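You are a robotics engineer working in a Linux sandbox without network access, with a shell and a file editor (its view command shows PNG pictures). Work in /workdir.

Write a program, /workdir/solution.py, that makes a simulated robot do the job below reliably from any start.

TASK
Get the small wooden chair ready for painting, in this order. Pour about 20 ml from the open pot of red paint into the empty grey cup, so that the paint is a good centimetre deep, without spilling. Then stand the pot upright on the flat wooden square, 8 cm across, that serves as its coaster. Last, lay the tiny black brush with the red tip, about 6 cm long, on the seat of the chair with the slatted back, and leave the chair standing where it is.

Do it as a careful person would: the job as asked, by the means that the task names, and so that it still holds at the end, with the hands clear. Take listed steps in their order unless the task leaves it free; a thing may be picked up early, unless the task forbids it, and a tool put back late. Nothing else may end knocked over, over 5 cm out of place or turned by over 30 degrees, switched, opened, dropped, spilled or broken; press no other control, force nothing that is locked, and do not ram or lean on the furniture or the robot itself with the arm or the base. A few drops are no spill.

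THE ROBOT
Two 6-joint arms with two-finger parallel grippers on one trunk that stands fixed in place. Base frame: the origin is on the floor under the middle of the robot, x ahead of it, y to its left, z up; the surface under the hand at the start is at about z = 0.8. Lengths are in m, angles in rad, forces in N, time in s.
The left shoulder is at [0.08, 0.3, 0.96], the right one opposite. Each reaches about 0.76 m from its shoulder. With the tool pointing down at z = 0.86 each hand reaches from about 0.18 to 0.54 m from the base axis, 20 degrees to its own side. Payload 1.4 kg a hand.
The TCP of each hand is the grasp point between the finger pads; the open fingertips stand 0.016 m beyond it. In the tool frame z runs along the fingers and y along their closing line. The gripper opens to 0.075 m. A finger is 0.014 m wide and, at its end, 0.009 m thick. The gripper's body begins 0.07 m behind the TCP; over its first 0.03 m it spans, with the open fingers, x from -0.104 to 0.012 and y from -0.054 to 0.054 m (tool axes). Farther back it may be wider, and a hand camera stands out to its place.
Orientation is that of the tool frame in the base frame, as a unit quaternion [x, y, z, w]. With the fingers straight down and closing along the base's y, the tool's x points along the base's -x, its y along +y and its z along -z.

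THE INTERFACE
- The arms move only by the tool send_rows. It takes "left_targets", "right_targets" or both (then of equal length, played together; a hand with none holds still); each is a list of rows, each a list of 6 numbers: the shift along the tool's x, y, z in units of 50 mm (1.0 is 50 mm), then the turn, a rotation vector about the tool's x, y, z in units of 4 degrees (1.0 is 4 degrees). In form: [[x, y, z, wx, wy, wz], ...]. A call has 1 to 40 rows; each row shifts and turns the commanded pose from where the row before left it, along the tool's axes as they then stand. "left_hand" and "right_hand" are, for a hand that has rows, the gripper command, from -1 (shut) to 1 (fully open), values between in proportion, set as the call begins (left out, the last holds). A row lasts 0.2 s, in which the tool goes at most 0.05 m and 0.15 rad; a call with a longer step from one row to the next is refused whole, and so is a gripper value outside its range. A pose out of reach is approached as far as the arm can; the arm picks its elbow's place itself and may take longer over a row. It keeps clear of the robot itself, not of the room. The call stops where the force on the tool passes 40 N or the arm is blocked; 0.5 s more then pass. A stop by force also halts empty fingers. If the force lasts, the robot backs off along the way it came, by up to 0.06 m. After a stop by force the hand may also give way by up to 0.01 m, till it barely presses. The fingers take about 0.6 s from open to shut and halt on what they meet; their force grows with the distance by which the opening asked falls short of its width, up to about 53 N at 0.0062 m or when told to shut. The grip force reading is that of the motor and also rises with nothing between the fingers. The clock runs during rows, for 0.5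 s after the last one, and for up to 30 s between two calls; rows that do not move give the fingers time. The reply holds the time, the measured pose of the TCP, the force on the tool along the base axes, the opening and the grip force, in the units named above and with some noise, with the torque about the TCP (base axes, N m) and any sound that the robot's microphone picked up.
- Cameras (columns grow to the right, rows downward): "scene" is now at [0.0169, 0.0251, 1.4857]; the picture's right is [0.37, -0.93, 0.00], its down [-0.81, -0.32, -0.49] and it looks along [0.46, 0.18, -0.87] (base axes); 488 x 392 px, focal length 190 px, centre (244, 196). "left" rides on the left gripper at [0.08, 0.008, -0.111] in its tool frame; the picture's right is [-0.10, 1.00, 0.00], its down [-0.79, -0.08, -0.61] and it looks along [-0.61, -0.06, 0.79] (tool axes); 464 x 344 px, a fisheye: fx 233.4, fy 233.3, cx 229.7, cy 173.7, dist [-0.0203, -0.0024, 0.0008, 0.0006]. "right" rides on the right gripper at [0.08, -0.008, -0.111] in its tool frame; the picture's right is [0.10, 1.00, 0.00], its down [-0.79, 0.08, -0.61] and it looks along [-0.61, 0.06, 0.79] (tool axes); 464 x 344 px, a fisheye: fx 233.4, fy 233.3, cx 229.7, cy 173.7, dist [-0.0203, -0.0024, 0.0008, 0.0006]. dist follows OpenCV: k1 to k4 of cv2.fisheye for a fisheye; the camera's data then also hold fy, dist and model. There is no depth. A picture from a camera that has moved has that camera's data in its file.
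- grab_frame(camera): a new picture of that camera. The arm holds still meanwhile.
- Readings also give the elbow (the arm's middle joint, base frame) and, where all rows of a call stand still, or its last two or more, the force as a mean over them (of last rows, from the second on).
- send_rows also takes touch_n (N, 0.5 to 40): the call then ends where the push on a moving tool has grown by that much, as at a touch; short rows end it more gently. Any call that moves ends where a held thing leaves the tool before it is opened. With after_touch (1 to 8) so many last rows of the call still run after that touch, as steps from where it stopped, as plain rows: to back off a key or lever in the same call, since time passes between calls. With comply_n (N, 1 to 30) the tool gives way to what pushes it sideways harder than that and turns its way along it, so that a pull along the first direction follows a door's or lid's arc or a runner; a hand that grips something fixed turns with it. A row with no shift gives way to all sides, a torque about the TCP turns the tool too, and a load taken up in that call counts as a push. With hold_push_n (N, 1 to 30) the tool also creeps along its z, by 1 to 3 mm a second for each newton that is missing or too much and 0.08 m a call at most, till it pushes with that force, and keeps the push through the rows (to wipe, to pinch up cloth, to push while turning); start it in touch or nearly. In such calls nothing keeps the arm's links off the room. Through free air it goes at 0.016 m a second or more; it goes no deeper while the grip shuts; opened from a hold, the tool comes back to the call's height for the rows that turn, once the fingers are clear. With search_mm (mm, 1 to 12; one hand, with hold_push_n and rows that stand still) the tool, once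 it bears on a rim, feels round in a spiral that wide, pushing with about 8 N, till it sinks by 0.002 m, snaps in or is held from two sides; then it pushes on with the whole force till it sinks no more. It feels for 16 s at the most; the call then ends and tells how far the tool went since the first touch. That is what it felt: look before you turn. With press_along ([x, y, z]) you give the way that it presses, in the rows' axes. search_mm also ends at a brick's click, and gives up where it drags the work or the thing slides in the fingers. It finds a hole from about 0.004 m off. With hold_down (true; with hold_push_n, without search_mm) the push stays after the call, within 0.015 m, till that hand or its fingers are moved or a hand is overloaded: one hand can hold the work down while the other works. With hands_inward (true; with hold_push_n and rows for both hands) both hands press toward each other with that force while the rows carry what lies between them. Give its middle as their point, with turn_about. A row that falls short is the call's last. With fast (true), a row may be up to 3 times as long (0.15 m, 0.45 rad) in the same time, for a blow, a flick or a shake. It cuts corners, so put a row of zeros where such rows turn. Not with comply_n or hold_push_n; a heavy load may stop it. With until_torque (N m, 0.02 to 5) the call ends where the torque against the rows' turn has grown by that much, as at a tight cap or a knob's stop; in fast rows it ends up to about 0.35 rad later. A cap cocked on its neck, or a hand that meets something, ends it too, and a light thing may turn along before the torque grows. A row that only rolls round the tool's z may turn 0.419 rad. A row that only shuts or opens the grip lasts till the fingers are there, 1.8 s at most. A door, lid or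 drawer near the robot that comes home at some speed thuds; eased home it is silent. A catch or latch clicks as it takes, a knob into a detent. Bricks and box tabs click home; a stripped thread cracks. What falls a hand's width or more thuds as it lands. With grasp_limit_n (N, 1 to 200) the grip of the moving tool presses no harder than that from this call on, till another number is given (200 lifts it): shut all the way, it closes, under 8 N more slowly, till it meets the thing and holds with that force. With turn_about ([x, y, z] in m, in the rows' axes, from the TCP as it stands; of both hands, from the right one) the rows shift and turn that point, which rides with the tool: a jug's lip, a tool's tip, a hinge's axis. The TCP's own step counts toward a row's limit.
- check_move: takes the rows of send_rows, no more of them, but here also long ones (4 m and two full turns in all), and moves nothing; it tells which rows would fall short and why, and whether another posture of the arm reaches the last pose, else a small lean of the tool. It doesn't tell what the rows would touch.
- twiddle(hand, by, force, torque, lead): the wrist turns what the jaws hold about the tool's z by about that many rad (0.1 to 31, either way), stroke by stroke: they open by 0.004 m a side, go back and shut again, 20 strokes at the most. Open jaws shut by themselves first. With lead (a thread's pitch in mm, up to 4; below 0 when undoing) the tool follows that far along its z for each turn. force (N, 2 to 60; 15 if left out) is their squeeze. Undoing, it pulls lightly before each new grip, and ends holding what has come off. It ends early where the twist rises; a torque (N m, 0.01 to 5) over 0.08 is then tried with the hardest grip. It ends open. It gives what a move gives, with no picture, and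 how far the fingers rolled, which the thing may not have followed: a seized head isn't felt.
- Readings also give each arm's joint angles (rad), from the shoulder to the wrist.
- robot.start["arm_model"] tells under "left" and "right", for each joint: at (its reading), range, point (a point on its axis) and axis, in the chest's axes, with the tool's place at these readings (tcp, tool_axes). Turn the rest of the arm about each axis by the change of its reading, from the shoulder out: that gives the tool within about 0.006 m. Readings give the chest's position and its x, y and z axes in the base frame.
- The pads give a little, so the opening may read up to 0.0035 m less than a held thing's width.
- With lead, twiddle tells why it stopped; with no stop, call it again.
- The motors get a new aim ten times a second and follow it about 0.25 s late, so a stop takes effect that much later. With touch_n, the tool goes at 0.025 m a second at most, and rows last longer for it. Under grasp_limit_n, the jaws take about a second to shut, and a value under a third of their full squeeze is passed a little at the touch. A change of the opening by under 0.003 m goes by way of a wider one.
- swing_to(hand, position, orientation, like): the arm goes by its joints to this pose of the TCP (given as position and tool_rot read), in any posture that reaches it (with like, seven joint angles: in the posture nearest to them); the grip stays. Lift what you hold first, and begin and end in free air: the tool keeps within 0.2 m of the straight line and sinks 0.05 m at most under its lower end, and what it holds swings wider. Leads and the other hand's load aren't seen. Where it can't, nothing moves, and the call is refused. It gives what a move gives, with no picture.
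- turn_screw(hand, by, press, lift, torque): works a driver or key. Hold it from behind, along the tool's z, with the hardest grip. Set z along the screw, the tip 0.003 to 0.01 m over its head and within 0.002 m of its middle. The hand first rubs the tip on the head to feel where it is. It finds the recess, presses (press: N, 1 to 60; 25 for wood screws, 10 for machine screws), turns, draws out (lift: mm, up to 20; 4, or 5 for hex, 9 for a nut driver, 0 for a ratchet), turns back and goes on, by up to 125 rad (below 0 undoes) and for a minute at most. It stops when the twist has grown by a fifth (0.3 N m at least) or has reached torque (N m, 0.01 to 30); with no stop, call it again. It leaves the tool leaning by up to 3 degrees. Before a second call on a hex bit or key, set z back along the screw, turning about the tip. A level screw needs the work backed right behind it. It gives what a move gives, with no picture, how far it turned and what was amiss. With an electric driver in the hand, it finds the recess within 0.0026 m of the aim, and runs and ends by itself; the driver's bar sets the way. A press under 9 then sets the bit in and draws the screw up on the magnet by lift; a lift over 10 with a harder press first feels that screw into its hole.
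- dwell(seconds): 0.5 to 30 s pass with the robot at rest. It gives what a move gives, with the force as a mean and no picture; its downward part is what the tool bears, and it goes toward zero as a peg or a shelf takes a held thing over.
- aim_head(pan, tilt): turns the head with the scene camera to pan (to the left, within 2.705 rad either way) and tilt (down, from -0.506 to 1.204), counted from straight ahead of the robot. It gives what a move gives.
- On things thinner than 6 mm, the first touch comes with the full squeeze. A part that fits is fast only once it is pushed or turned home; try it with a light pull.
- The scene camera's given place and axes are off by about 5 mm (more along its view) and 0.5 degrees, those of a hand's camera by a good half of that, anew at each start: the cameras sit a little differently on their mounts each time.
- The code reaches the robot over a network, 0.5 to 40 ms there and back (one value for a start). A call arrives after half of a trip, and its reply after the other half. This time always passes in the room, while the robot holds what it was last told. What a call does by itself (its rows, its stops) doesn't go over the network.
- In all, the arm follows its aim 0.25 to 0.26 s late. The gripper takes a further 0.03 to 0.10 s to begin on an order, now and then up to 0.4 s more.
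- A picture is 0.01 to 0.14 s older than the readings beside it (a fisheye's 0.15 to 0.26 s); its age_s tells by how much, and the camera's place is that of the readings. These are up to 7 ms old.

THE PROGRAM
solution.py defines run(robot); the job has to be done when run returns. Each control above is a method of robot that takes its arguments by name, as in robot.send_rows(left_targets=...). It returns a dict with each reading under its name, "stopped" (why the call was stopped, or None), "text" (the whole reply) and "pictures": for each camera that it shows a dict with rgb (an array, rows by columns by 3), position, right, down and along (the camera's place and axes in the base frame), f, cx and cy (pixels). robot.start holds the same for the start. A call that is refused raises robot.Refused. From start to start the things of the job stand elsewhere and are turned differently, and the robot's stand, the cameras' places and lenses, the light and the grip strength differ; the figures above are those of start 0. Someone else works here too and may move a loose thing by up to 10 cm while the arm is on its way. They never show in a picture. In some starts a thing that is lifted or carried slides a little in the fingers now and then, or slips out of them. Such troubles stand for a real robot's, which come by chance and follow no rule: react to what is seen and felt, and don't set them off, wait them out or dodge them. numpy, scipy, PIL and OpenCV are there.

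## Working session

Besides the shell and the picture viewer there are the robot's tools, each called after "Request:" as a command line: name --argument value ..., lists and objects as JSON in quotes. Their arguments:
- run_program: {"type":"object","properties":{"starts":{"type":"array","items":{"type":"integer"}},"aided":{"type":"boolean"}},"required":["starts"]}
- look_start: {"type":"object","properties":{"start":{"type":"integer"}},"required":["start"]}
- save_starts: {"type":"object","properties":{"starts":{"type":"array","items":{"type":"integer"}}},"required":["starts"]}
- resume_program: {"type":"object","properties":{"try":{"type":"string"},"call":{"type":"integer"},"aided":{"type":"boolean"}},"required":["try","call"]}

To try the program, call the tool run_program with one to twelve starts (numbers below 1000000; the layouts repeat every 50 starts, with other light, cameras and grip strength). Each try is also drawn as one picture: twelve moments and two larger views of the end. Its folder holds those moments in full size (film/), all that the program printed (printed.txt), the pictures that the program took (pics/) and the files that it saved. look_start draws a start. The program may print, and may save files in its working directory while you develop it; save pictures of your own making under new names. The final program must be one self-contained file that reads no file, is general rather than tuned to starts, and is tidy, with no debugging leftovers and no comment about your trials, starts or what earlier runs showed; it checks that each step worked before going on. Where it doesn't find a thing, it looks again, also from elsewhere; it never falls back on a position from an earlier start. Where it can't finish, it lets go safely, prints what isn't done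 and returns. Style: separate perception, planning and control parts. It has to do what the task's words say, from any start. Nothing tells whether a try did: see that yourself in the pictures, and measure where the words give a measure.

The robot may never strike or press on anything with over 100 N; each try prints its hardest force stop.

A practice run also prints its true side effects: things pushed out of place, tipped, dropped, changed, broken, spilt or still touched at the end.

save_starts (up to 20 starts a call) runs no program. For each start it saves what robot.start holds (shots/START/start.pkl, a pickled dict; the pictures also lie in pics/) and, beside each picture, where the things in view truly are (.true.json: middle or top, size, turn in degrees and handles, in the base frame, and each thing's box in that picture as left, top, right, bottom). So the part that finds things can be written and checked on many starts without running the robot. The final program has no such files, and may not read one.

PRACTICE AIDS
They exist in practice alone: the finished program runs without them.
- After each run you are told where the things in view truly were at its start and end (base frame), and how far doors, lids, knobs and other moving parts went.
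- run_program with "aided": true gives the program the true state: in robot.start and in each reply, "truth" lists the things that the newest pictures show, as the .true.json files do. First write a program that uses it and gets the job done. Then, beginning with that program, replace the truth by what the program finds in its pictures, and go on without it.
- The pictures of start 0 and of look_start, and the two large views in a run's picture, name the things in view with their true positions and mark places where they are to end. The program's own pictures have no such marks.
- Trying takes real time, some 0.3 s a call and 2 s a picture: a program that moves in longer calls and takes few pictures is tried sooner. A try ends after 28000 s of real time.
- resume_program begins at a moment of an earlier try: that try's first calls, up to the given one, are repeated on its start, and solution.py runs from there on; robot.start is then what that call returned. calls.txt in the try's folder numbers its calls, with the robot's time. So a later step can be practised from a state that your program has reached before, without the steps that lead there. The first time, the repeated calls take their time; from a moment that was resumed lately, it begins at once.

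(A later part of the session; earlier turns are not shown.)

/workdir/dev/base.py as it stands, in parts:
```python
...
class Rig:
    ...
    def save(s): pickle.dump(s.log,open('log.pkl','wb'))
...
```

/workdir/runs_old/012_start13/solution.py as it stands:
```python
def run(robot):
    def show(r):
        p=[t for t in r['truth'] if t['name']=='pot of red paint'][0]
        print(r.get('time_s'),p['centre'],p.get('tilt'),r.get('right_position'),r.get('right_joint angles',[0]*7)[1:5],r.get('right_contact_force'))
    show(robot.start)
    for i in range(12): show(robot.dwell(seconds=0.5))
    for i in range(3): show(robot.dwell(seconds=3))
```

```bash
cd /workdir && cat src/e_task.py
```

```text
# ======================================================================================
# The job: looking, fetching, pouring and putting down, each checked before the next
# ======================================================================================

HEAD_AIMS = ((0.1, 0.62), (0.15, 0.93), (-0.4, 0.7), (0.6, 0.7))
SEARCH_SPOTS = ((0.5, 0.14), (0.5, -0.08), (0.48, 0.36), (0.66, 0.22), (0.66, 0.0), (0.45, -0.28), (0.64, -0.22))
MARGINS_AND_FLARES = ((0.045, 0.4), (0.033, 0.4), (0.033, 0.25), (0.02, 0.25), (0.02, 0.12), (0.008, 0.12))
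SQUEEZE = {POT: 30.0, BRUSH: 20.0}
TOUCH_LAG, RELEASE_LIFT = {POT: 0.006, BRUSH: 0.0042}, {POT: -0.002, BRUSH: 0.001}
WANTED_ML, LEAST_ML, MOST_SLIDE, TRIES = 20.0, 15.0, 0.009, 10
TOP_HEIGHT = {COASTER: COASTER_HEIGHT, CHAIR: SEAT_HEIGHT}
MOST_OFF_COASTER, MOST_OFF_SEAT = (0.014, 0.018, 0.022), 0.026


def reachable(side, tool, give):
    """The tool's pose, leaning a little if the reach needs it; the arm may fall short by `give`."""
    tool = standoff(side, tool, 0.0, rad(8))
    if reach_slack(side, tool, give) < 0.0:
        raise Trouble(f"the {side} arm cannot reach so far")
    return tool


class Job:
    def __init__(self, robot):
        self.robot = robot
        self.arms = {side: Arm(robot, side) for side in SIDES}
        self.scene = Scene()
        self.planner = Planner(self.scene)
        self.aim = None
        self.missed_at_last_look = dict.fromkeys(THINGS, 0)
        self.most_tilt, self.surplus = FIRST_DROP_TILT, 0.0

    # ---- looking ---------------------------------------------------------------------

    def head_picture(self, aim):
        if aim != self.aim:
            self.robot.aim_head(pan=aim[0], tilt=aim[1])
            self.aim = aim
        screens = sum((arm_obstacle(arm.side, arm.joints, arm.opening, arm.load)
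                       for arm in self.arms.values()), NO_BALLS)
        return Picture(self.robot.grab_frame(camera="scene")["pictures"]["scene"], screens)

    def hand_picture(self, arm):
        screens = hand_screens(arm.pose, arm.opening)
        return Picture(self.robot.grab_frame(camera=arm.side)["pictures"][arm.side], screens)

    def missing(self, things=THINGS):
        held = [arm.grip.thing for arm in self.arms.values() if arm.grip]
        return [thing for thing in things if thing not in self.scene.poses and thing not in held]

    def look_down(self, things, spot, radius):
        """Seeks things with a free hand's camera from above a spot of the table."""
        rating, tool, arm = max(((*self.planner.vantage(arm.side, spot), arm) for arm in self.arms.values()
                                 if not arm.grip), key=lambda option: option[0])
        if rating > 0.05:
            self.travel(arm, tool)
            picture = self.hand_picture(arm)
            self.park()
            self.scene.seek(picture, things, spot, radius)

    def inspect(self, thing):
        """Checks from right above what has been taken for a thing from afar."""
        self.look_down([thing], self.scene.poses.pop(thing).pos[:2], 0.08)
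        if thing not in self.scene.poses:
            self.scene.doubt(thing)

    def look_round(self, needed):
        """Seeks with the head; returns a picture of the table with no arm in it, if it took one."""
        overview = None
        for aim in HEAD_AIMS[:1] + HEAD_AIMS:
            picture = self.head_picture(aim)
            if aim == HEAD_AIMS[0]:
                self.scene.follow(picture)
            if all(arm.parked for arm in self.arms.values()):
                overview, sought = overview or picture, self.missing()
                self.scene.seek(picture, sought)
                if CHAIR in sought and CHAIR in self.scene.poses:
                    note("scene", self.scene.poses)
                    self.inspect(CHAIR)
            if not self.missing(needed):
                break
            self.park()
        return overview

    def survey(self, *needed):
        """Brings the scene up to date, looking again and from elsewhere for the needed things."""
        needed += (CHAIR,)
        overview = self.look_round(needed)
        for spot in SEARCH_SPOTS:
            sought = self.missing(needed)
            if not sought:
                break
            self.look_down(sought, spot, 0.16)
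            for thing in sought:
                if thing in self.scene.poses and norm(self.scene.poses[thing].pos[:2] - spot) > 0.1:
                    self.inspect(thing)
        note("scene", self.scene.poses)
        if overview:
            self.scene.map_ground(overview)
        if self.missing(needed):
            self.scene.doubted.clear()
            self.withdraw()
            raise Trouble(f"the {self.missing(needed)[0].name} is nowhere to be seen")

    def sight(self, arm, thing, expected, reach, picture, turns=(0.0,), least_visible=0.0):
        """The thing's pose as this arm's readings would have it, or None if it is not there."""
        shift = expected.pos - self.scene.poses[thing].pos
        others = {other: pose.shifted(shift) for other, pose in self.scene.poses.items()
                  if other is not thing and pose.pos[2] > self.scene.poses[thing].pos[2] - 0.004}
        sighting = track(picture.behind(body_balls(others) + arm.held), thing, expected, reach, FROM_HAND, turns)
        note("sight", thing, expected, sighting, arm)
        return sighting.pose if sighting and sighting.visible > least_visible else None

    def recognise(self, arm, thing, picture):
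        """The first close look at a thing: it must be the right one, and stand as was planned for."""
        expected = self.scene.poses[thing].shifted(arm.usual_offset)
        seen = self.sight(arm, thing, expected, 0.04, picture, SMALL_TURNS[:len(thing.yaws)], 0.5)
        if seen is None or norm(seen.pos - expected.pos) > 0.05:
            return None
        return seen if thing is not CUP or has_colours(picture, CUP, seen.pos, close_cup_colours) else None

    def search_seat(self):
        """Looks for the brush on the chair; returns how far from the seat's middle it lies, or None."""
        rating, tool, arm = max(((*self.planner.looking_at_seat(arm.side, arm.opening), arm)
                                 for arm in self.arms.values()), key=lambda option: option[0])
        if rating == 0.0:
            return None
        self.travel(arm, tool.shifted(arm.usual_offset))
        picture = self.hand_picture(arm)
        self.park()
        chair = self.recognise(arm, CHAIR, picture)
        brush = chair and brush_on_seat(picture, chair)
        note("seat", brush and brush.pos * 1000)
        if brush:
            self.scene.place(BRUSH, self.scene.poses[CHAIR] @ brush)
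        return brush and brush.pos[:2]

    def place_neighbours(self, arm, landmark, picture):
        """Places the tall things beside a landmark by the look that has just placed that."""
        correction = self.scene.corrections[landmark][arm.side]
        for thing, planned in list(self.scene.poses.items()):
            if thing in (POT, CUP, CHAIR) and 0.0 < norm(planned.pos - self.scene.poses[landmark].pos) < 0.18:
                seen = self.sight(arm, thing, correction @ planned, 0.026, picture, least_visible=0.65)
                if seen and norm(seen.pos - correction.point(planned.pos)) < 0.035:
                    middle = (correction.inverse() @ seen).point(thing.middle)
                    self.scene.place(thing, Pose(vector(*middle[:2], planned.pos[2]), correction.rot.T @ seen.rot))

    def check_hold(self, arm, picture=None):
        """Checks that the fingers hold their thing, and measures how the pot lies in them.
        Returns how far it has sunk; it may have slid down to where its neck catches."""
        grip = arm.grip
        if not arm.closed_on(grip.thing):
            arm.grip = None
            raise Trouble(f"the {grip.thing.name} is not in the hand")
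        expected = arm.pose @ grip.hold
        if grip.thing is POT:
            picture = picture or self.hand_picture(arm)
            sighting = (track(picture, POT, expected, 0.012, IN_HAND)
                        or track(picture, POT, expected.shifted(-0.018 * UP), 0.012, IN_HAND))
            note("hold", grip.thing, expected, sighting, arm)
            if sighting:
                grip.hold = arm.pose.inverse() @ sighting.pose
        return expected.pos[2] - (arm.pose @ grip.hold).pos[2]

    # ---- moving ----------------------------------------------------------------------

    def travel(self, arm, goal, pace=None):
        """Takes the hand to a pose in free air, with as much room as can be had."""
        goal = forward(arm.side, nearest_joints(arm.side, goal))
        space = CarrySpace(arm.side, arm.grip.hold) if arm.holds_pot else JointSpace(arm.side)
        checker = self.planner.checker(arm.side, arm.opening, arm.load)
        checker.obstacles += [arm_obstacle(other.side, other.joints, other.opening)
                              for other in self.arms.values() if other is not arm]
        for margin, flare in MARGINS_AND_FLARES:
            path = plan_path(space, checker, arm.pose, goal, margin, flare, arm.offset)
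            if path is not None:
                room = checker.clearance(path, arm.offset)
                note("travel", margin * 1000, flare * 10, room[0] * 1000, room.min() * 1000, room[-1] * 1000)
                return arm.follow(path, np.clip(0.003 + 0.55 * room, GENTLE, pace or (CARRY if arm.grip else BRISK)))
        raise Trouble(f"there is no free way for the {arm.side} arm")

    def park(self):
        """Takes both arms out of the head camera's view, with what they hold."""
        for arm in self.arms.values():
            if not arm.parked:
                height = min(arm.pose.pos[2] + 0.06 if CHAIR in self.scene.poses else 1.03, 1.03)
                spare = rad(30) - (arm.pose @ arm.grip.hold).tilt if arm.holds_pot else rad(50)
                arm.follow(plan_rise(arm.side, arm.pose, height, max(spare, 0.0)), CARRY if arm.grip else BRISK)
                self.travel(arm, parked_pose(arm.side, np.pi - arm.grip.hold.tilt) if arm.holds_pot
                            else parked_pose(arm.side))
                arm.offset = arm.usual_offset

    def withdraw(self):
        """Leaves what the hands hold at a bare place and parks both arms."""
        for arm in self.arms.values():
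            if arm.grip:
                if CHAIR not in self.scene.poses:
                    self.park()
                self.put_on_table(arm, self.planner.setting_aside(arm.grip, arm.pose))
        self.park()

    def correct(self, arm, landmark, first=False, needed=True):
        """Looks at a thing and notes the correction from planned poses to this arm's readings."""
        planned, corrections = self.scene.poses[landmark], self.scene.corrections[landmark]
        picture = self.hand_picture(arm)
        if arm.grip:
            self.check_hold(arm, picture)
        if first:
            seen = self.recognise(arm, landmark, picture)
        else:
            seen = self.sight(arm, landmark, corrections[arm.side] @ planned, 0.012, picture)
        if seen is None and not needed:
            return corrections[arm.side]
        if seen is None:
            (self.scene.doubt if first else self.scene.forget)(landmark)
            self.scene.seek(picture.behind(arm.held), [landmark], planned.pos[:2], 0.14)
            raise Trouble(f"the {landmark.name} is not where it was expected")
        corrections[arm.side] = seen @ planned.inverse()
        arm.offset = arm.pose.pos - corrections[arm.side].inverse().point(arm.pose.pos)
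        if first:
            arm.usual_offset = (arm.usual_offset + seen.point(landmark.middle) - planned.point(landmark.middle)) / 2
            self.place_neighbours(arm, landmark, picture)
        return corrections[arm.side]

    def home_in(self, grip, landmark, plan, last, lean=3.5):
        """Nears the pose that the plan chooses at a thing to within `last`, looking three times,
        and plans anew after the first look. Returns the pose and its correction. Where the last
        look has failed twice after good ones, the view from there is poor and may be done without."""
        def above(distance):
            return standoff(arm.side, correction @ grip.tool(pose), distance, lean * max(distance, 0.03))

        def choose(like=None):
            rating, chosen = plan(grip, like)
            note("plan", rating)
            if rating == 0.0:
                raise Trouble(f"the {arm.side} arm cannot reach the {landmark.name} like this")
            return chosen

        arm = self.arms[grip.side]
        pose = choose()
        for _ in range(3):
            lookout = self.planner.lookout(arm.side, arm.opening, arm.load, grip.tool(pose), lean * FAR)
            self.travel(arm, lookout.shifted(arm.usual_offset))
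            correction = self.correct(arm, landmark, first=True)
            earlier, pose = pose, choose(pose)
            if turn_between(earlier, pose) < rad(20):
                break
        self.travel(arm, above(NEAR), CARRY)
        correction = self.correct(arm, landmark)
        arm.line(above(last), GENTLE)
        needed = self.missed_at_last_look[landmark] < 2
        self.missed_at_last_look[landmark] += 1
        correction = self.correct(arm, landmark, needed=needed)
        self.missed_at_last_look[landmark] = 0
        return pose, correction

    def back_off(self, arm, distance):
        arm.line(standoff(arm.side, arm.pose, distance, 3.5 * distance), CARRY)

    # ---- handling --------------------------------------------------------------------

    def pick(self, grip):
        arm, thing = self.arms[grip.side], grip.thing
        arm.set_opening(OPENINGS[thing])
        planned, correction = self.home_in(grip, thing, self.planner.picking, 0.014)
        pose = correction @ planned
        goal = reachable(arm.side, grip.tool(pose), 0.002)
        if thing is BRUSH:
            arm.line(goal.shifted(0.006 * UP), GENTLE, 0.0015)
            if not arm.lower_until_touch(goal, 0.012, TOUCH_LAG[BRUSH]):
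                raise Trouble("the fingers did not meet the table")
            arm.ease(-0.0025)
        else:
            arm.line(goal, GENTLE, 0.002)
        arm.squeeze(SQUEEZE[thing])
        if not arm.closed_on(thing):
            self.planner.missed.append(grip)
            arm.set_opening(OPENINGS[thing])
            raise Trouble(f"the fingers did not close on the {thing.name}")
        hold = arm.pose.inverse() @ pose if thing is POT else grip.hold
        arm.grip = replace(grip, hold=Pose(hold.pos * [1, 0, 1], grip.hold.rot), liking=1.0)
        self.scene.forget(thing)
        arm.line(arm.pose.shifted(0.012 * UP), GENTLE)
        self.back_off(arm, 0.04)
        if self.check_hold(arm) > MOST_SLIDE:
            self.put_down(arm, planned, correction, 0.007)
            raise Trouble(f"the {thing.name} slid in the fingers and has been put back")

    def put_down(self, arm, pose, correction, doubt):
        """Sets the held thing down by feel, from as much above as its height is in doubt.
        Returns the pose in which it is then seen, and the picture that shows it."""
        grip = arm.grip
        goal = reachable(arm.side, grip.tool(correction @ pose), 0.005)
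        arm.line(goal.shifted(doubt * UP), GENTLE, 0.0015)
        if not arm.lower_until_touch(goal, doubt + 0.02, TOUCH_LAG[grip.thing]):
            raise Trouble(f"the {grip.thing.name} met nothing to rest on")
        note("touch", (arm.pose.pos - goal.pos) * 1000)
        left_at = arm.pose @ grip.hold
        arm.ease(RELEASE_LIFT[grip.thing])
        note("eased", (arm.pose.pos - goal.pos) * 1000)
        arm.let_go(min(OPENINGS[grip.thing], arm.opening + 0.014 if grip.thing is BRUSH else 1.0))
        self.scene.place(grip.thing, pose)
        self.back_off(arm, NEAR)
        expected = Pose(left_at.pos, correction.rot @ yawed(pose.yaw))
        picture = self.hand_picture(arm)
        seen = self.sight(arm, grip.thing, expected, 0.016, picture)
        self.back_off(arm, FAR - NEAR)
        if seen is None:
            self.scene.forget(grip.thing)
            raise Trouble(f"the {grip.thing.name} is not where it was put down")
        return seen, picture

    def put_on_table(self, arm, pose):
        correction = Pose(arm.usual_offset * [1, 1, 0])
        self.travel(arm, standoff(arm.side, arm.grip.tool(correction @ pose), 0.07, 0.25))
        self.put_down(arm, pose, correction, 0.024)

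    def put_on(self, thing, support, plan):
        """Fetches a thing and puts it on another; returns how far from that one's middle it ends."""
        arm = self.fetch(thing, plan, support)
        pose, correction = self.home_in(arm.grip, support, plan, 0.02)
        seen, picture = self.put_down(arm, pose, correction, 0.007)
        planned = correction.inverse() @ seen
        self.scene.place(thing, Pose(vector(*planned.pos[:2], TABLE_Z + TOP_HEIGHT[support]), planned.rot))
        expected = correction @ self.scene.poses[support]
        under = self.sight(arm, support, expected, 0.016, picture) or expected
        self.park()
        note("on seat" if thing is BRUSH else "on coaster", under.inverse().point(seen.pos) * 1000)
        return under.inverse().point(seen.pos)[:2]

    def fetch(self, thing, use, needed):
        """Gets the thing into a hand in a grip that suits its use; returns that arm."""
        for _ in range(3):
            self.survey(thing, needed)
            held = next((arm.grip for arm in self.arms.values() if arm.grip), None)
            grip, stopover = self.planner.fetching(thing, use, held)
            if grip is None:
                self.reconsider(thing, needed, held)
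                raise Trouble(f"there is no way to bring the {thing.name} to the {needed.name}")
            note("fetch", grip, stopover)
            arm = self.arms[grip.side]
            if not held:
                self.pick(grip)
            if stopover is None:
                return arm
            self.put_on_table(arm, stopover)
            self.withdraw()
        raise Trouble(f"no grip on the {thing.name} suits its use")

    def reconsider(self, thing, needed, held):
        """Where no plan is found, first the view is cleared, then the hand is emptied,
        and only with both hands free are the two things themselves checked."""
        if not held:
            self.inspect(needed)
            self.inspect(thing)
        elif self.arms[held.side].parked:
            self.withdraw()
        else:
            self.park()

    @property
    def poured(self):
        """Millilitres in the cup: what the pot cannot hold at its greatest tilt so far, plus
        what the paint's depth has shown to be in there beyond that."""
        return pot_capacity(FIRST_DROP_TILT) - pot_capacity(self.most_tilt) + self.surplus

    def tip(self, arm, cup, azimuth, goal):
        """Tips the pot over the cup, in stages between which both are sighted anew.
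        While no paint runs, the pot may stay a little short of its place."""
        tilt = angle_between((arm.pose @ arm.grip.hold).axis(2), cup.axis(2))
        for stage in [*np.arange(max(tilt + rad(6), rad(35)), goal - rad(1.5), rad(6)), goal]:
            tilts = np.linspace(tilt, stage, 12)[1:]
            tools = arm.grip.tool(pouring_pose(arm.grip, cup, azimuth, tilts))
            reached = reach_slack(arm.side, tools, np.interp(tilts, rad([32, 38]), [RESTING_GIVE, 0.0])) > 0.001
            arm.follow(nearest_joints(arm.side, tools)[reached], TIPPING if stage > rad(38) else GENTLE)
            picture = self.hand_picture(arm)
            self.check_hold(arm, picture)
            if angle_between(picture.camera.pos - cup.point(CUP.middle), cup.axis(2)) < rad(76):
                cup = blend(cup, self.sight(arm, CUP, cup, 0.01, picture) or cup, 0.5)
            tilt = angle_between((arm.pose @ arm.grip.hold).axis(2), cup.axis(2))
            self.most_tilt = max(self.most_tilt, tilt)
            note("tilt", np.degrees([stage, tilt]))
        return cup

    def gauge(self, picture, cup):
        """Checks the amount poured against the paint's depth; False where that is hidden.
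        The depth is the rougher measure, so a small difference counts only in part."""
        depth = cup and paint_depth(picture, cup)
        if depth is not None:
            self.surplus = 0.0
            difference = millilitres(depth) - self.poured
            self.surplus = difference - np.clip(0.65 * difference, -3.5, 3.5)
        note("depth", np.degrees(self.most_tilt), self.poured, depth and millilitres(depth))
        return depth is not None

    def gauge_from_above(self):
        """The head sees deeper into the cup than a hand that pours."""
        self.park()
        picture = self.head_picture(HEAD_AIMS[0])
        sighting = track(picture, CUP, self.scene.poses[CUP], 0.024, ON_TABLE)
        self.gauge(picture, sighting and sighting.pose)

    # ---- the three steps -------------------------------------------------------------

    def pour(self):
        """Pours in portions and gauges each. The pot stays over the cup till its wall has dripped off."""
        arm = self.fetch(POT, self.planner.pouring, CUP)
        resting, correction = self.home_in(arm.grip, CUP, self.planner.pouring, 0.0, lean=0.0)
        cup, gauged = correction @ self.scene.poses[CUP], False
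        self.scene.tests[CUP] = used_cup_colours
        for _ in range(4):
            if self.poured > WANTED_ML - 1.5 or self.most_tilt > FULLEST_TILT:
                break
            more = min(WANTED_ML - self.poured, 0.65 * WANTED_ML)
            goal = min(tilt_for_more(self.most_tilt, more), FULLEST_TILT + rad(3))
            try:
                cup = self.tip(arm, cup, resting.yaw, goal)
                arm.wait(5.0)
            finally:
                if arm.grip:
                    cup = self.tip(arm, cup, resting.yaw, resting.tilt)
            arm.wait(4.0)
            picture = self.hand_picture(arm)
            gauged = self.gauge(picture.behind(arm.held), self.sight(arm, CUP, cup, 0.008, picture))
        arm.wait(20.0)
        arm.line(standoff(arm.side, arm.pose, NEAR, 0.0), GENTLE)
        if not gauged:
            self.gauge_from_above()
        if self.poured < LEAST_ML and self.most_tilt < FULLEST_TILT:
            raise Trouble("there is too little paint in the cup")

    def stand_pot(self):
        self.survey(POT, COASTER)
        if self.scene.off_coaster() < 0.01:
            return
        for allowed in MOST_OFF_COASTER:
            if norm(self.put_on(POT, COASTER, self.planner.standing_on_coaster)) < allowed:
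                return
        raise Trouble("the pot stands over the coaster's edge")

    def lay_brush(self):
        place = self.search_seat() if self.missing([BRUSH, CHAIR]) == [BRUSH] else None
        if place is None:
            place = self.put_on(BRUSH, CHAIR, self.planner.laying_on_seat)
        if np.abs(place).max() > MOST_OFF_SEAT:
            raise Trouble("the brush lies at the seat's edge")

    def recover(self):
        """Backs away from whatever went wrong."""
        for arm in self.arms.values():
            if arm.grip and arm.opening < Arm.HELD_OPENING[arm.grip.thing][0]:
                arm.grip = None
            if not arm.parked:
                with contextlib.suppress(Trouble):
                    self.back_off(arm, NEAR)

    def carry_out(self, step):
        """Tries a step till it has worked or the tries are used up."""
        for _ in range(TRIES):
            try:
                if not any(arm.grip for arm in self.arms.values()):
                    self.withdraw()
                step()
                return True
            except (Trouble, self.robot.Refused, ValueError) as trouble:
                print(f"Trying again: {trouble}.")
                self.recover()
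        return False


def run(robot):
    job = Job(robot)
    steps = [(job.pour, "pouring the paint"), (job.stand_pot, "standing the pot on its coaster"),
             (job.lay_brush, "laying the brush on the chair")]
    while steps and job.carry_out(steps[0][0]):
        print(f"Done: {steps.pop(0)[1]}.")
    job.carry_out(job.withdraw)
    if steps:
        print("Not done: " + "; ".join(name for _, name in steps) + ".")
```

```bash
cd /workdir && python - <<'EOF'
from PIL import Image
d='runs/046_start3045/pics/'
ims=[Image.open(d+f).convert('RGB') for f in ('213_left.png','215_left.png','217_left.png','227_left.png')]
S=Image.new('RGB',(464*3,344*3))
for i,im in enumerate(ims): S.paste(im.resize((696,516),Image.LANCZOS),((i%2)*696,(i//2)*516))
S.save('pics/b.png')
EOF
```

```text
(no output)
```

View /workdir/pics/b.png

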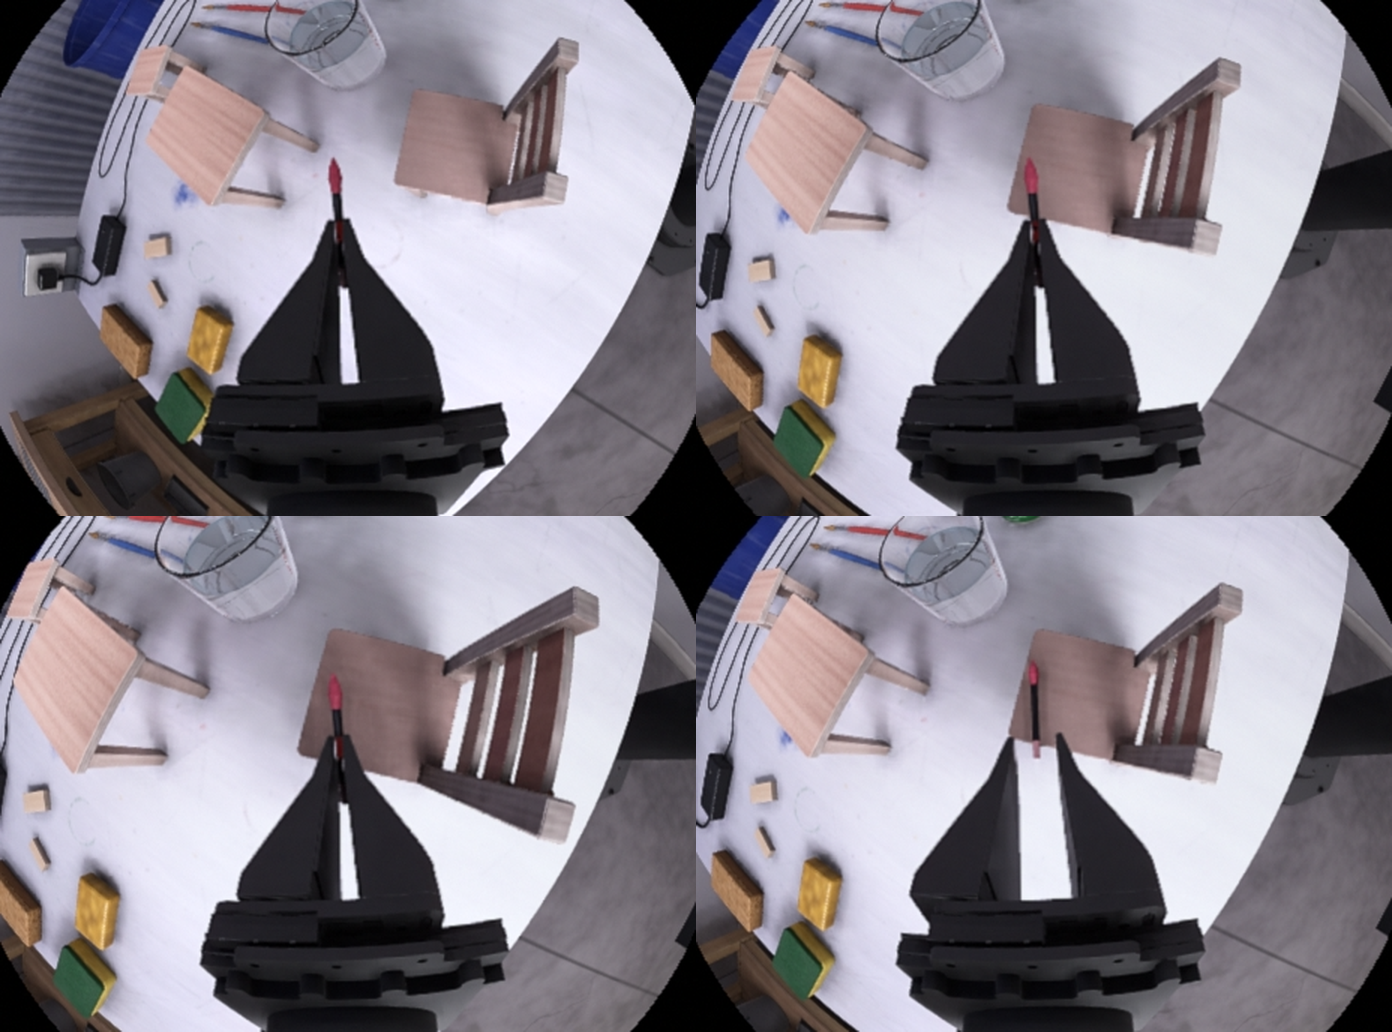

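```bash
cd /workdir && sed -n 1,560p solution.py
```

```text
"""Pour paint into the cup, stand the pot on its coaster, lay the brush on the chair.

The file has five parts: geometry, perception, planning, control and the job itself.
Lengths are in metres and angles in radians; poses are in the robot's base frame.
"""
import contextlib
import copy
import itertools
from dataclasses import dataclass, field, replace

import cv2
import numpy as np
from scipy import ndimage
from scipy.spatial.transform import Rotation

# ======================================================================================
# Geometry: poses, the arms' kinematics and the sizes of the things
# ======================================================================================

UP = np.array([0.0, 0.0, 1.0])
TABLE_Z = 0.8
SIDES = {"left": 1.0, "right": -1.0}

POT_RADIUS, POT_HEIGHT, POT_MOUTH = 0.024, 0.047, 0.0208
POT_LABEL, POT_NECK, POT_INSIDE = (0.0058, 0.0282), (0.0225, 0.0435), (0.0223, 0.043)
CUP_RADIUS, CUP_HEIGHT, CUP_MOUTH, CUP_LIP = 0.030, 0.046, 0.0278, 0.0011
CUP_WALL = (0.0203, 0.0289)
CUP_FLOOR = (0.0197, 0.0032)
COASTER_HALF, COASTER_HEIGHT = (0.035, 0.034), 0.009
BRUSH_HALF, BRUSH_RADIUS, BRUSH_HANDLE = 0.029, 0.0022, (-0.0194, 0.0136)
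SEAT_HALF, SEAT_HEIGHT, CHAIR_HEIGHT, CHAIR_BACK = (0.0365, 0.0345), 0.070, 0.170, (-0.033, -0.047)

SHOULDER_OFFSET, UPPER_ARM, FOREARM, ELBOW_ZERO = 0.0197, 0.264, 0.2524, 0.2401
WRIST_DROP, HAND_LENGTH, HAND_OFFSET = 0.0741, 0.1662, 0.0439
FINGERTIP, FULL_OPENING = 0.016, 0.075
CAMERA_IN_TOOL = np.array([0.08, 0.0, -0.111])


def rad(degrees):
    return np.radians(np.asarray(degrees, float))


def norm(v):
    return np.linalg.norm(v, axis=-1)


def unit(v):
    v = np.asarray(v, float)
    return v / np.maximum(norm(v), 1e-12)[..., None]


def dot(a, b):
    return np.sum(a * b, axis=-1)


def vector(x, y, z):
    return np.stack(np.broadcast_arrays(x, y, z), axis=-1).astype(float)


def heading(azimuth):
    return vector(np.cos(azimuth), np.sin(azimuth), 0.0)


def azimuth_of(v):
    return np.arctan2(v[..., 1], v[..., 0])


def angle_between(a, b):
    return np.arctan2(norm(np.cross(a, b)), dot(a, b))


def wrap(angle):
    return (angle + np.pi) % (2 * np.pi) - np.pi


def turn(rotvec):
    """Rotation matrices for rotation vectors of any batch shape."""
    rotvec = np.asarray(rotvec, float)
    return Rotation.from_rotvec(rotvec.reshape(-1, 3)).as_matrix().reshape(rotvec.shape + (3,))


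def turn_vector(rot):
    return Rotation.from_matrix(rot.reshape(-1, 3, 3)).as_rotvec().reshape(rot.shape[:-1])


def yawed(angle):
    return turn(vector(0.0, 0.0, angle))


def align(a, b):
    """The shortest rotation that takes the direction a to the direction b."""
    return turn(unit(np.cross(a, b)) * angle_between(a, b)[..., None])


def grid(*axes):
    """All combinations of the given values, as one flat array for each axis."""
    return [g.ravel() for g in np.meshgrid(*axes, indexing="ij")]


@dataclass
class Pose:
    """A position and a rotation matrix; both may carry leading batch dimensions."""
    pos: np.ndarray
    rot: np.ndarray = field(default_factory=lambda: np.eye(3))

    def __matmul__(self, other):
        return Pose(self.point(other.pos), self.rot @ other.rot)

    def __getitem__(self, index):
        return Pose(self.pos[index], self.rot[index])

    def point(self, local):
        return self.pos + (self.rot @ np.asarray(local, float)[..., None])[..., 0]

    def points(self, local):
        return self.pos[..., None, :] + local @ np.swapaxes(self.rot, -1, -2)

    def inverse(self):
        back = np.swapaxes(self.rot, -1, -2)
        return Pose(-(back @ self.pos[..., None])[..., 0], back)

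    def shifted(self, by):
        return Pose(self.pos + by, self.rot)

    def axis(self, index):
        return self.rot[..., index]

    @property
    def yaw(self):
        return azimuth_of(self.axis(0))

    @property
    def tilt(self):
        return np.arccos(np.clip(self.rot[..., 2, 2], -1.0, 1.0))


def turn_between(a, b):
    return norm(turn_vector(np.swapaxes(a.rot, -1, -2) @ b.rot))


def on_table(x, y, yaw=0.0):
    return Pose(vector(x, y, TABLE_Z), yawed(yaw))


def pitched(angle):
    """Tips the top back toward -x, and so swings what points down forward."""
    return turn(vector(0.0, -angle, 0.0))


def tool_rotation(azimuth, pitch):
    """Fingers down and closing level, pitched forward along the azimuth."""
    return yawed(azimuth) @ pitched(pitch - np.pi)


def blend(start, goal, share):
    """The pose, or the poses, so large a share of the way from start to goal."""
    share = np.asarray(share)[..., None]
    return Pose(start.pos + share * (goal.pos - start.pos),
                start.rot @ turn(share * turn_vector(start.rot.T @ goal.rot)))


def straight_line(start, goal, step=0.01):
    count = int(max(norm(goal.pos - start.pos), 0.2 * turn_between(start, goal)) / step) + 2
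    return blend(start, goal, np.linspace(0.0, 1.0, count))


@dataclass
class Post:
    """An upright cylinder that stands on the table."""
    centre: np.ndarray
    radius: float
    height: float

    def distance(self, points):
        across = norm(points[..., :2] - self.centre[:2]) - self.radius
        above = points[..., 2] - TABLE_Z - self.height
        outside = np.hypot(np.maximum(across, 0.0), np.maximum(above, 0.0))
        return outside + np.minimum(np.maximum(across, above), 0.0)


@dataclass
class Block:
    pose: Pose
    half: tuple

    def distance(self, points):
        excess = np.abs((points - self.pose.pos) @ self.pose.rot) - self.half
        return norm(np.maximum(excess, 0.0)) + np.minimum(excess.max(axis=-1), 0.0)

    def hide(self, points, eye):
        """Which of the lines of sight through the points meet the block."""
        origin, rays = (eye - self.pose.pos) @ self.pose.rot, (points - eye) @ self.pose.rot
        middle, half = -origin / (rays + 1e-12), np.abs(self.half / (rays + 1e-12))
        return (middle - half).max(axis=-1) < (middle + half).min(axis=-1)

    def ridges(self, spacing):
        """Rows of points along those of the block's edges that are long enough."""
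        for axis, a, b in itertools.product(range(3), (-1, 1), (-1, 1)):
            count = int(2 * self.half[axis] / spacing)
            if count > 1:
                signs = vector(np.linspace(-1, 1, 2 * count + 1)[1::2], a, b)
                yield self.pose.points(np.roll(signs, axis, axis=1) * self.half)


@dataclass
class Balls:
    centres: np.ndarray
    radii: np.ndarray

    def __add__(self, other):
        return Balls(np.vstack([self.centres, other.centres]), np.append(self.radii, other.radii))

    def distance(self, points):
        points, centres = points.astype(np.float32), self.centres.astype(np.float32)
        square = (points ** 2).sum(-1)[..., None] - 2 * points @ centres.T + (centres ** 2).sum(-1)
        return (np.sqrt(np.maximum(square, 0.0)) - self.radii.astype(np.float32)).min(axis=-1)

    def hide(self, points, eye):
        """Which of the points have a ball between them and the eye."""
        centres = self.centres - eye
        along = unit(points - eye) @ centres.T
        met = (dot(centres, centres) - along ** 2 < self.radii ** 2) & (along > self.radii)
        return (met & (along < norm(points - eye)[..., None])).any(axis=-1)


NO_BALLS = Balls(np.zeros((0, 3)), np.zeros(0))


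def shoulder_axis(side):
    return np.array([0.06, 0.3 * SIDES[side], 0.96])


def arm_chain(side, joints):
    """The tool's pose, the shoulder, elbow and wrist points, and the wrist yaw axis, for
    joints given as swing, shoulder, elbow bend, wrist pitch, wrist yaw and roll."""
    swing, lift, bend, wrist_pitch, yaw, roll = (joints[..., [i]] for i in range(6))
    out = heading(swing[..., 0])
    shoulder = shoulder_axis(side) + SHOULDER_OFFSET * out
    elbow = shoulder + UPPER_ARM * (np.sin(lift) * out + np.cos(lift) * UP)
    wrist = elbow + FOREARM * (np.sin(lift + bend) * out + np.cos(lift + bend) * UP)
    pitch = np.pi - lift - bend - ELBOW_ZERO - wrist_pitch
    ahead = np.sin(pitch) * out - np.cos(pitch) * UP
    yaw_axis = -np.cos(pitch) * out - np.sin(pitch) * UP
    z = np.cos(yaw) * ahead + np.sin(yaw) * np.cross(UP, out)
    x = np.cos(roll) * yaw_axis + np.sin(roll) * np.cross(z, yaw_axis)
    tcp = wrist + WRIST_DROP * ahead + HAND_LENGTH * z + HAND_OFFSET * x
    return Pose(tcp, np.stack([x, np.cross(z, x), z], axis=-1)), shoulder, elbow, wrist, yaw_axis


def forward(side, joints):
    return arm_chain(side, joints)[0]


def inverse(side, pose, least_bend=0.0):
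    """Elbow-up joints for a tool pose; one beyond reach gives the least bend of the elbow."""
    x, z = pose.axis(0), pose.axis(2)
    hub = pose.pos - HAND_OFFSET * x - HAND_LENGTH * z - shoulder_axis(side)
    swing = azimuth_of(hub)
    out = heading(swing)
    yaw = np.arcsin(np.clip(dot(z, np.cross(UP, out)), -1.0, 1.0))
    pitch = np.arctan2(dot(z, out), -z[..., 2])
    reach = dot(hub, out) - SHOULDER_OFFSET - WRIST_DROP * np.sin(pitch)
    rise = hub[..., 2] + WRIST_DROP * np.cos(pitch)
    cosine = (reach ** 2 + rise ** 2 - UPPER_ARM ** 2 - FOREARM ** 2) / (2 * UPPER_ARM * FOREARM)
    bend = np.arccos(np.clip(cosine, -1.0, np.cos(least_bend)))
    lift = np.arctan2(reach, rise) - np.arctan2(FOREARM * np.sin(bend),
                                                UPPER_ARM + FOREARM * np.cos(bend))
    yaw_axis = -np.cos(pitch)[..., None] * out - np.sin(pitch)[..., None] * UP
    roll = np.arctan2(dot(x, np.cross(z, yaw_axis)), dot(x, yaw_axis))
    wrist_pitch = np.pi - pitch - lift - bend - ELBOW_ZERO
    return np.stack([swing, lift, bend, wrist_pitch, yaw, roll], axis=-1)


def gravity_load(side, joints, payload):
    """The moment on each joint, in kg m, of rough masses at elbow, wrist, hand and TCP."""
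    def raised_mass(q):
        tool, _, elbow, wrist, _ = arm_chain(side, q)
        hand = tool.point([-HAND_OFFSET, 0.0, -0.14])
        return (elbow + 0.9 * wrist + hand + payload * tool.pos)[..., 2]

    joints = joints[..., None, :]
    return (raised_mass(joints + 1e-4 * np.eye(6)) - raised_mass(joints)) / 1e-4


JOINT_LOW = np.array([-1.7, -1.0, 0.2, -1.49, -1.49, -2.02])
JOINT_HIGH = np.array([1.7, 1.9, 2.72, 1.49, 1.49, 2.02])


def joint_slack(joints, spare=0.0):
    """About how far the tool can still move before a joint ends; below 0 it is past one."""
    room = np.minimum(joints - JOINT_LOW, JOINT_HIGH - joints)
    stretch = 0.25 * (UPPER_ARM + FOREARM) / 2 * (joints[..., 2] ** 2 - JOINT_LOW[2] ** 2)
    return np.minimum((room * [0.3, 0.3, 0.2, 0.15, 0.15, 0.1]).min(axis=-1), stretch + spare)


def nearest_joints(side, poses):
    """The joints for the poses, or for as near to them as the arm can stretch."""
    return inverse(side, poses, JOINT_LOW[2] + 0.06)


def reach_slack(side, poses, give=0.0):
    """The joints' slack at the poses, where the tool may stop short of them by `give`."""
    joints = nearest_joints(side, poses)
    return joint_slack(joints, give - norm(forward(side, joints).pos - poses.pos))


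# ======================================================================================
# Perception: outline models of the things, sought in and fitted to the pictures
# ======================================================================================

# Colour contrasts, as weights on red, green and blue after dividing by the table's colour.
DARK = -np.ones(3) / 3
RED = np.array([1.0, -1.0, 0.0])
WARM = np.array([1.0, 0.0, -1.0])

CLOSE_RANGE, DISC_SPOTS = 0.55, 40


def table_points(step, x=(0.26, 0.80), y=(-0.42, 0.54)):
    return vector(*grid(np.arange(*x, step), np.arange(*y, step)), TABLE_Z)


class Picture:
    """A camera picture with its geometry; `screens` are balls that may hide things.
    `glare` is the share of the table that is overexposed, which falsifies its colour."""

    def __init__(self, shot, screens=NO_BALLS):
        axes = np.array([shot["right"], shot["down"], shot["along"]]).T
        self.camera = Pose(np.array(shot["position"]), Rotation.from_matrix(axes).as_matrix())
        self.focal = np.array([shot["f"], shot.get("fy", shot["f"])])
        self.centre = np.array([shot["cx"], shot["cy"]])
        self.lens = shot.get("dist")
        self.from_hand = self.lens is not None
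        self.screens = screens
        self.colours = shot["rgb"].astype(np.float32)
        table = table_points(0.015)
        samples = self.sample(self.project(table[self.shows(table)]))
        bright = samples[samples.min(axis=1) >= np.median(samples.min(axis=1))]
        self.colours /= np.median(bright, axis=0)
        self.glare = np.mean(samples.max(axis=1) > 250)

    def project(self, points):
        local = (points - self.camera.pos) @ self.camera.rot
        if self.from_hand:
            angle = np.arctan2(norm(local[..., :2]), local[..., 2])
            bent = angle * np.polyval([*self.lens[::-1], 1.0], angle ** 2)
            flat = unit(local[..., :2]) * bent[..., None]
        else:
            flat = local[..., :2] / np.maximum(local[..., 2:], 1e-3)
        return self.centre + self.focal * flat

    def pixel_size(self, point):
        return norm(point - self.camera.pos) / self.focal[0]

    def sample(self, pixels, image=None):
        image = self.colours if image is None else image
        count = pixels.size // 2
        padded = np.resize(pixels.astype(np.float32), (count // 1024 + 1, 1024, 2))
        values = cv2.remap(image, padded, None, cv2.INTER_LINEAR, borderMode=cv2.BORDER_REPLICATE)
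        return values.reshape((-1,) + image.shape[2:])[:count].reshape(
            pixels.shape[:-1] + image.shape[2:])

    def shows(self, points):
        """Which points lie inside the picture with no screen in front of them."""
        pixels = self.project(points)
        seen = ((pixels > 2) & (pixels < np.array(self.colours.shape[1::-1]) - 3)).all(axis=-1)
        seen &= not self.from_hand or norm(pixels - self.centre) < 0.98 * self.focal[0]
        return seen & ~self.screens.hide(points, self.camera.pos)

    def behind(self, screens):
        """The same picture with further screens."""
        picture = copy.copy(self)
        picture.screens = self.screens + screens
        return picture

    def brightened(self, gain):
        picture = copy.copy(self)
        picture.colours = self.colours * np.float32(gain)
        return picture


def edge(points, inward, contrast, eye, reverse=-1.0):
    """Outline samples: the point, the way across the edge, the contrast that rises that way,
    and how much the reverse contrast counts (-1: against the edge, 1: just as well)."""
    across = unit(np.cross(np.gradient(points, axis=0), points - eye))
    across *= np.sign(dot(across, inward))[:, None]
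    return np.hstack([points, across, np.tile([*contrast, reverse], (len(points), 1))])


def arc(radius, height, middle, half_span, count=16):
    return radius * heading(middle + np.linspace(-half_span, half_span, count)) + height * UP


def grazing_angle(radius, height, flare, eye):
    """How far round from the eye's side a round wall, widening upward by `flare`, is seen."""
    return np.arccos(np.clip((radius + flare * (eye[2] - height)) / norm(eye[:2]), -1.0, 1.0))


def pot_outline(eye):
    """The red label, the red neck ring and the far side of the rim."""
    facing, half = azimuth_of(eye), grazing_angle(POT_RADIUS, 0.0, 0.0, eye)
    parts = [edge(arc(POT_RADIUS, POT_LABEL[0], facing, 0.8 * half), UP, 4 * RED, eye),
             edge(arc(POT_RADIUS, POT_LABEL[1], facing, 0.8 * half), -UP, 4 * RED, eye),
             edge(arc(POT_NECK[0], POT_NECK[1], facing, 0.8 * half), UP, 4 * RED, eye)]
    rim = arc(POT_NECK[0], POT_HEIGHT, facing + np.pi, np.pi - half, 20)
    parts.append(edge(rim, POT_HEIGHT * UP - rim, 4 * RED + 2 * DARK, eye))
    for outward in heading(facing + np.array([-half, half])):
        side = POT_RADIUS * outward + np.linspace(0.007, 0.024, 10)[:, None] * UP
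        parts.append(edge(side, -outward, 4 * RED, eye))
    if norm(eye) > CLOSE_RANGE:
        return parts
    mouth = arc(POT_MOUTH, POT_HEIGHT - 0.0005, facing + np.pi, 1.2, 16)
    mouth = edge(mouth, mouth - POT_HEIGHT * UP, 8 * RED, eye)
    label_foot, label_top, neck, rim, *sides = parts
    return [np.vstack([label_foot, sides[0]]), np.vstack([label_top, sides[1]]), neck, np.vstack([rim, mouth])]


def cup_outline(eye):
    """The dark opening behind the near lip, the lip round the far side and, from close by,
    the tapering wall and its foot. Where light falls on them they outshine the table."""
    flare = (CUP_WALL[1] - CUP_WALL[0]) / CUP_HEIGHT
    facing, half = azimuth_of(eye), grazing_angle(CUP_WALL[0], 0.0, flare, eye)
    close = norm(eye) < CLOSE_RANGE
    parts = []
    for quarter in range(4):
        outer = close and quarter > 0
        lip = arc(CUP_RADIUS - CUP_LIP, CUP_HEIGHT - CUP_LIP, facing + quarter * np.pi / 2, 0.73, 16)
        part = edge(lip, -lip * [1, 1, 0], (5 if close else 8) * DARK, eye, 0.7 if outer else -1.0)
        part[:, :3] += part[:, 3:6] * (-CUP_LIP if outer else CUP_LIP)
        parts.append(part)
    if not close:
        return [parts[0], np.vstack(parts[1:])]
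    if half > 1.0:
        heights = np.linspace(0.004, 0.036, 20)[:, None]
        wall = [edge((CUP_WALL[0] + flare * heights) * outward + heights * UP, -outward, 5 * DARK, eye, 0.8)
                for outward in heading(facing + np.array([-half, half]))]
        wall.append(edge(arc(CUP_WALL[0], 0.0005, facing, 0.8 * half, 14), UP, 5 * DARK, eye, 0.8))
        parts.append(np.vstack(wall))
    return parts


def coaster_outline(eye):
    """The top face and, from close by, the foot of each darker side that faces the eye."""
    corners = vector([1, -1, -1, 1], [1, 1, -1, -1], 0) * (COASTER_HALF + (0.0,))
    parts = []
    for a, b in zip(corners, np.roll(corners, 1, axis=0)):
        foot = a + np.linspace(0.08, 0.92, 14)[:, None] * (b - a)
        top = foot + COASTER_HEIGHT * UP
        if norm(eye) < CLOSE_RANGE and dot(unit(eye - a), unit(a + b)) > 0.25:
            parts.append(np.vstack([edge(top, -(a + b), 7 * WARM - 4 * DARK, eye),
                                    edge(foot[1::2], UP, 7 * WARM + 4 * DARK, eye, 0.0)]))
        else:
            parts.append(edge(top, -(a + b), 9 * WARM, eye))
    return parts


def brush_outline(eye):
    """Both sides and both ends of the black handle, and the red tip, which points along x."""
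    ahead, middle = np.array([1.0, 0.0, 0.0]), BRUSH_RADIUS * UP
    aside = np.interp(norm(eye), [0.3, 0.7], [0.88, 1.05]) * BRUSH_RADIUS * unit(np.cross(ahead, eye))
    handle = np.linspace(BRUSH_HANDLE[0] + 0.002, BRUSH_HANDLE[1] - 0.002, 12)[:, None] * ahead
    tip = np.linspace(BRUSH_HANDLE[1] + 0.003, BRUSH_HALF - 0.007, 4)[:, None] * ahead
    span = np.linspace(-0.4, 0.4, 4)[:, None] * aside + 0.95 * np.cross(aside, ahead)
    parts = [edge(middle + handle + s * aside, -s * aside, 4 * DARK, eye) for s in (-1, 1)]
    parts.append(np.vstack([edge(middle + tip + 1.3 * s * aside, -s * aside, 6 * RED, eye)
                            for s in (-1, 1)]))
    parts.append(np.vstack([edge(middle + BRUSH_HANDLE[0] * ahead + span, ahead, 4 * DARK, eye),
                            edge(middle + BRUSH_HANDLE[1] * ahead + span, ahead, 6 * RED, eye)]))
    return parts


def beam(start, end, half_x, half_y):
    start, end = np.array(start), np.array(end)
    return Block(Pose((start + end) / 2, align(UP, unit(end - start))),
                 (half_x, half_y, norm(end - start) / 2))


def chair_timbers():
    """The seat, the legs and the back, each as a list of blocks; the chair faces along x."""
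    def rake(y, z):
        return np.interp(z, [SEAT_HEIGHT, CHAIR_HEIGHT], CHAIR_BACK), y, z

    seat = [beam((0, 0, SEAT_HEIGHT - 0.007), (0, 0, SEAT_HEIGHT), *SEAT_HALF)]
    legs = [beam((x, y, 0), (x, y, SEAT_HEIGHT), 0.005, 0.005)
            for x in (0.029, CHAIR_BACK[0]) for y in (-0.0295, 0.0295)]
    back = [beam(rake(y, SEAT_HEIGHT), rake(y, CHAIR_HEIGHT), 0.0045, 0.0055) for y in (-0.0295, 0.0295)]
    back += [beam(rake(0, z - 0.007), rake(0, z + 0.007), 0.0015, 0.0295) for z in (0.108, 0.133, 0.156)]
    return seat, legs, back


def chair_outline(eye):
    """The silhouette of the seat, of the legs and of the back. From low down, the back
    stands against whatever is behind the table, which may be more brown than it is."""
    groups = chair_timbers()
    blocks = sum(groups, [])
    parts = []
    for group, reverse in zip(groups, (-1.0, -1.0, 0.4 if eye[2] < 0.25 else -1.0)):
        samples = np.vstack([edge(line, block.pose.pos - line, 7 * WARM + 1.5 * DARK, eye, reverse)
                             for block in group for line in block.ridges(0.006)])
        beside = samples[:, :3] - 0.004 * norm(eye) * samples[:, 3:6]
        parts.append(samples[~np.any([block.hide(beside, eye) for block in blocks], axis=0)])
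    return parts


def pot_colours(spots):
    return (spots @ RED).max(axis=-1) > 0.15


def vividness(spots):
    return np.ptp(spots, axis=-1) / (spots.max(axis=-1) + 0.25)


def cup_colours(spots):
    """A mouth that is grey all over, unlike the lids with their coloured dabs."""
    vivid = vividness(spots[..., :DISC_SPOTS, :])
    return (vivid.max(axis=-1) < 0.25) & (np.median(vivid, axis=-1) < 0.18) & used_cup_colours(spots)


def used_cup_colours(spots):
    """A mouth that is shaded but not black, with neither green nor blue in it."""
    mouth = spots[..., :DISC_SPOTS, :]
    darkest, lighter = np.percentile(-mouth @ DARK, [0, 85], axis=-1)
    return ((mouth @ RED).min(axis=-1) > -0.08) & (darkest < 0.38) & (lighter > 0.24)


def close_cup_colours(spots):
    """Grey from mouth to foot, but for some paint."""
    grey = (vividness(spots) < 0.19) & (spots @ WARM < 0.06)
    paint = spots @ RED > 0.4 * spots[..., 0]
    lighter = np.percentile(-spots[..., :DISC_SPOTS, :] @ DARK, 85, axis=-1)
    return (np.mean(grey | paint, axis=-1) > 0.88) & (np.mean(grey, axis=-1) > 0.6) & (lighter > 0.18)


def coaster_colours(spots):
    """Pale wood, more yellow than the chair's."""
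    warm, red = np.median(spots @ WARM, axis=-1), np.median(spots @ RED, axis=-1)
    return ((spots @ WARM).min(axis=-1) > 0.02) & (red < 0.75 * warm) & (red < 0.2)


def brush_colours(spots):
    """A dark middle with bare table round it."""
    around = spots[..., 1:, :]
    darker = spots[..., 0, :] @ DARK - np.percentile(around @ DARK, 30, axis=-1) > 0.1
    return darker & (np.percentile(np.abs(around @ RED), 50, axis=-1) < 0.035)


def chair_colours(spots):
    red = np.median(spots @ RED, axis=-1)
    return (red > 0.04) & (red < 0.25)


def patch(half, height):
    return vector(*grid([0.0, -half, half], [0.0, -half, half]), height)


def disc(radius, height):
    index = np.arange(DISC_SPOTS)
    return radius * np.sqrt(index / DISC_SPOTS)[:, None] * heading(2.4 * index) + height * UP
```

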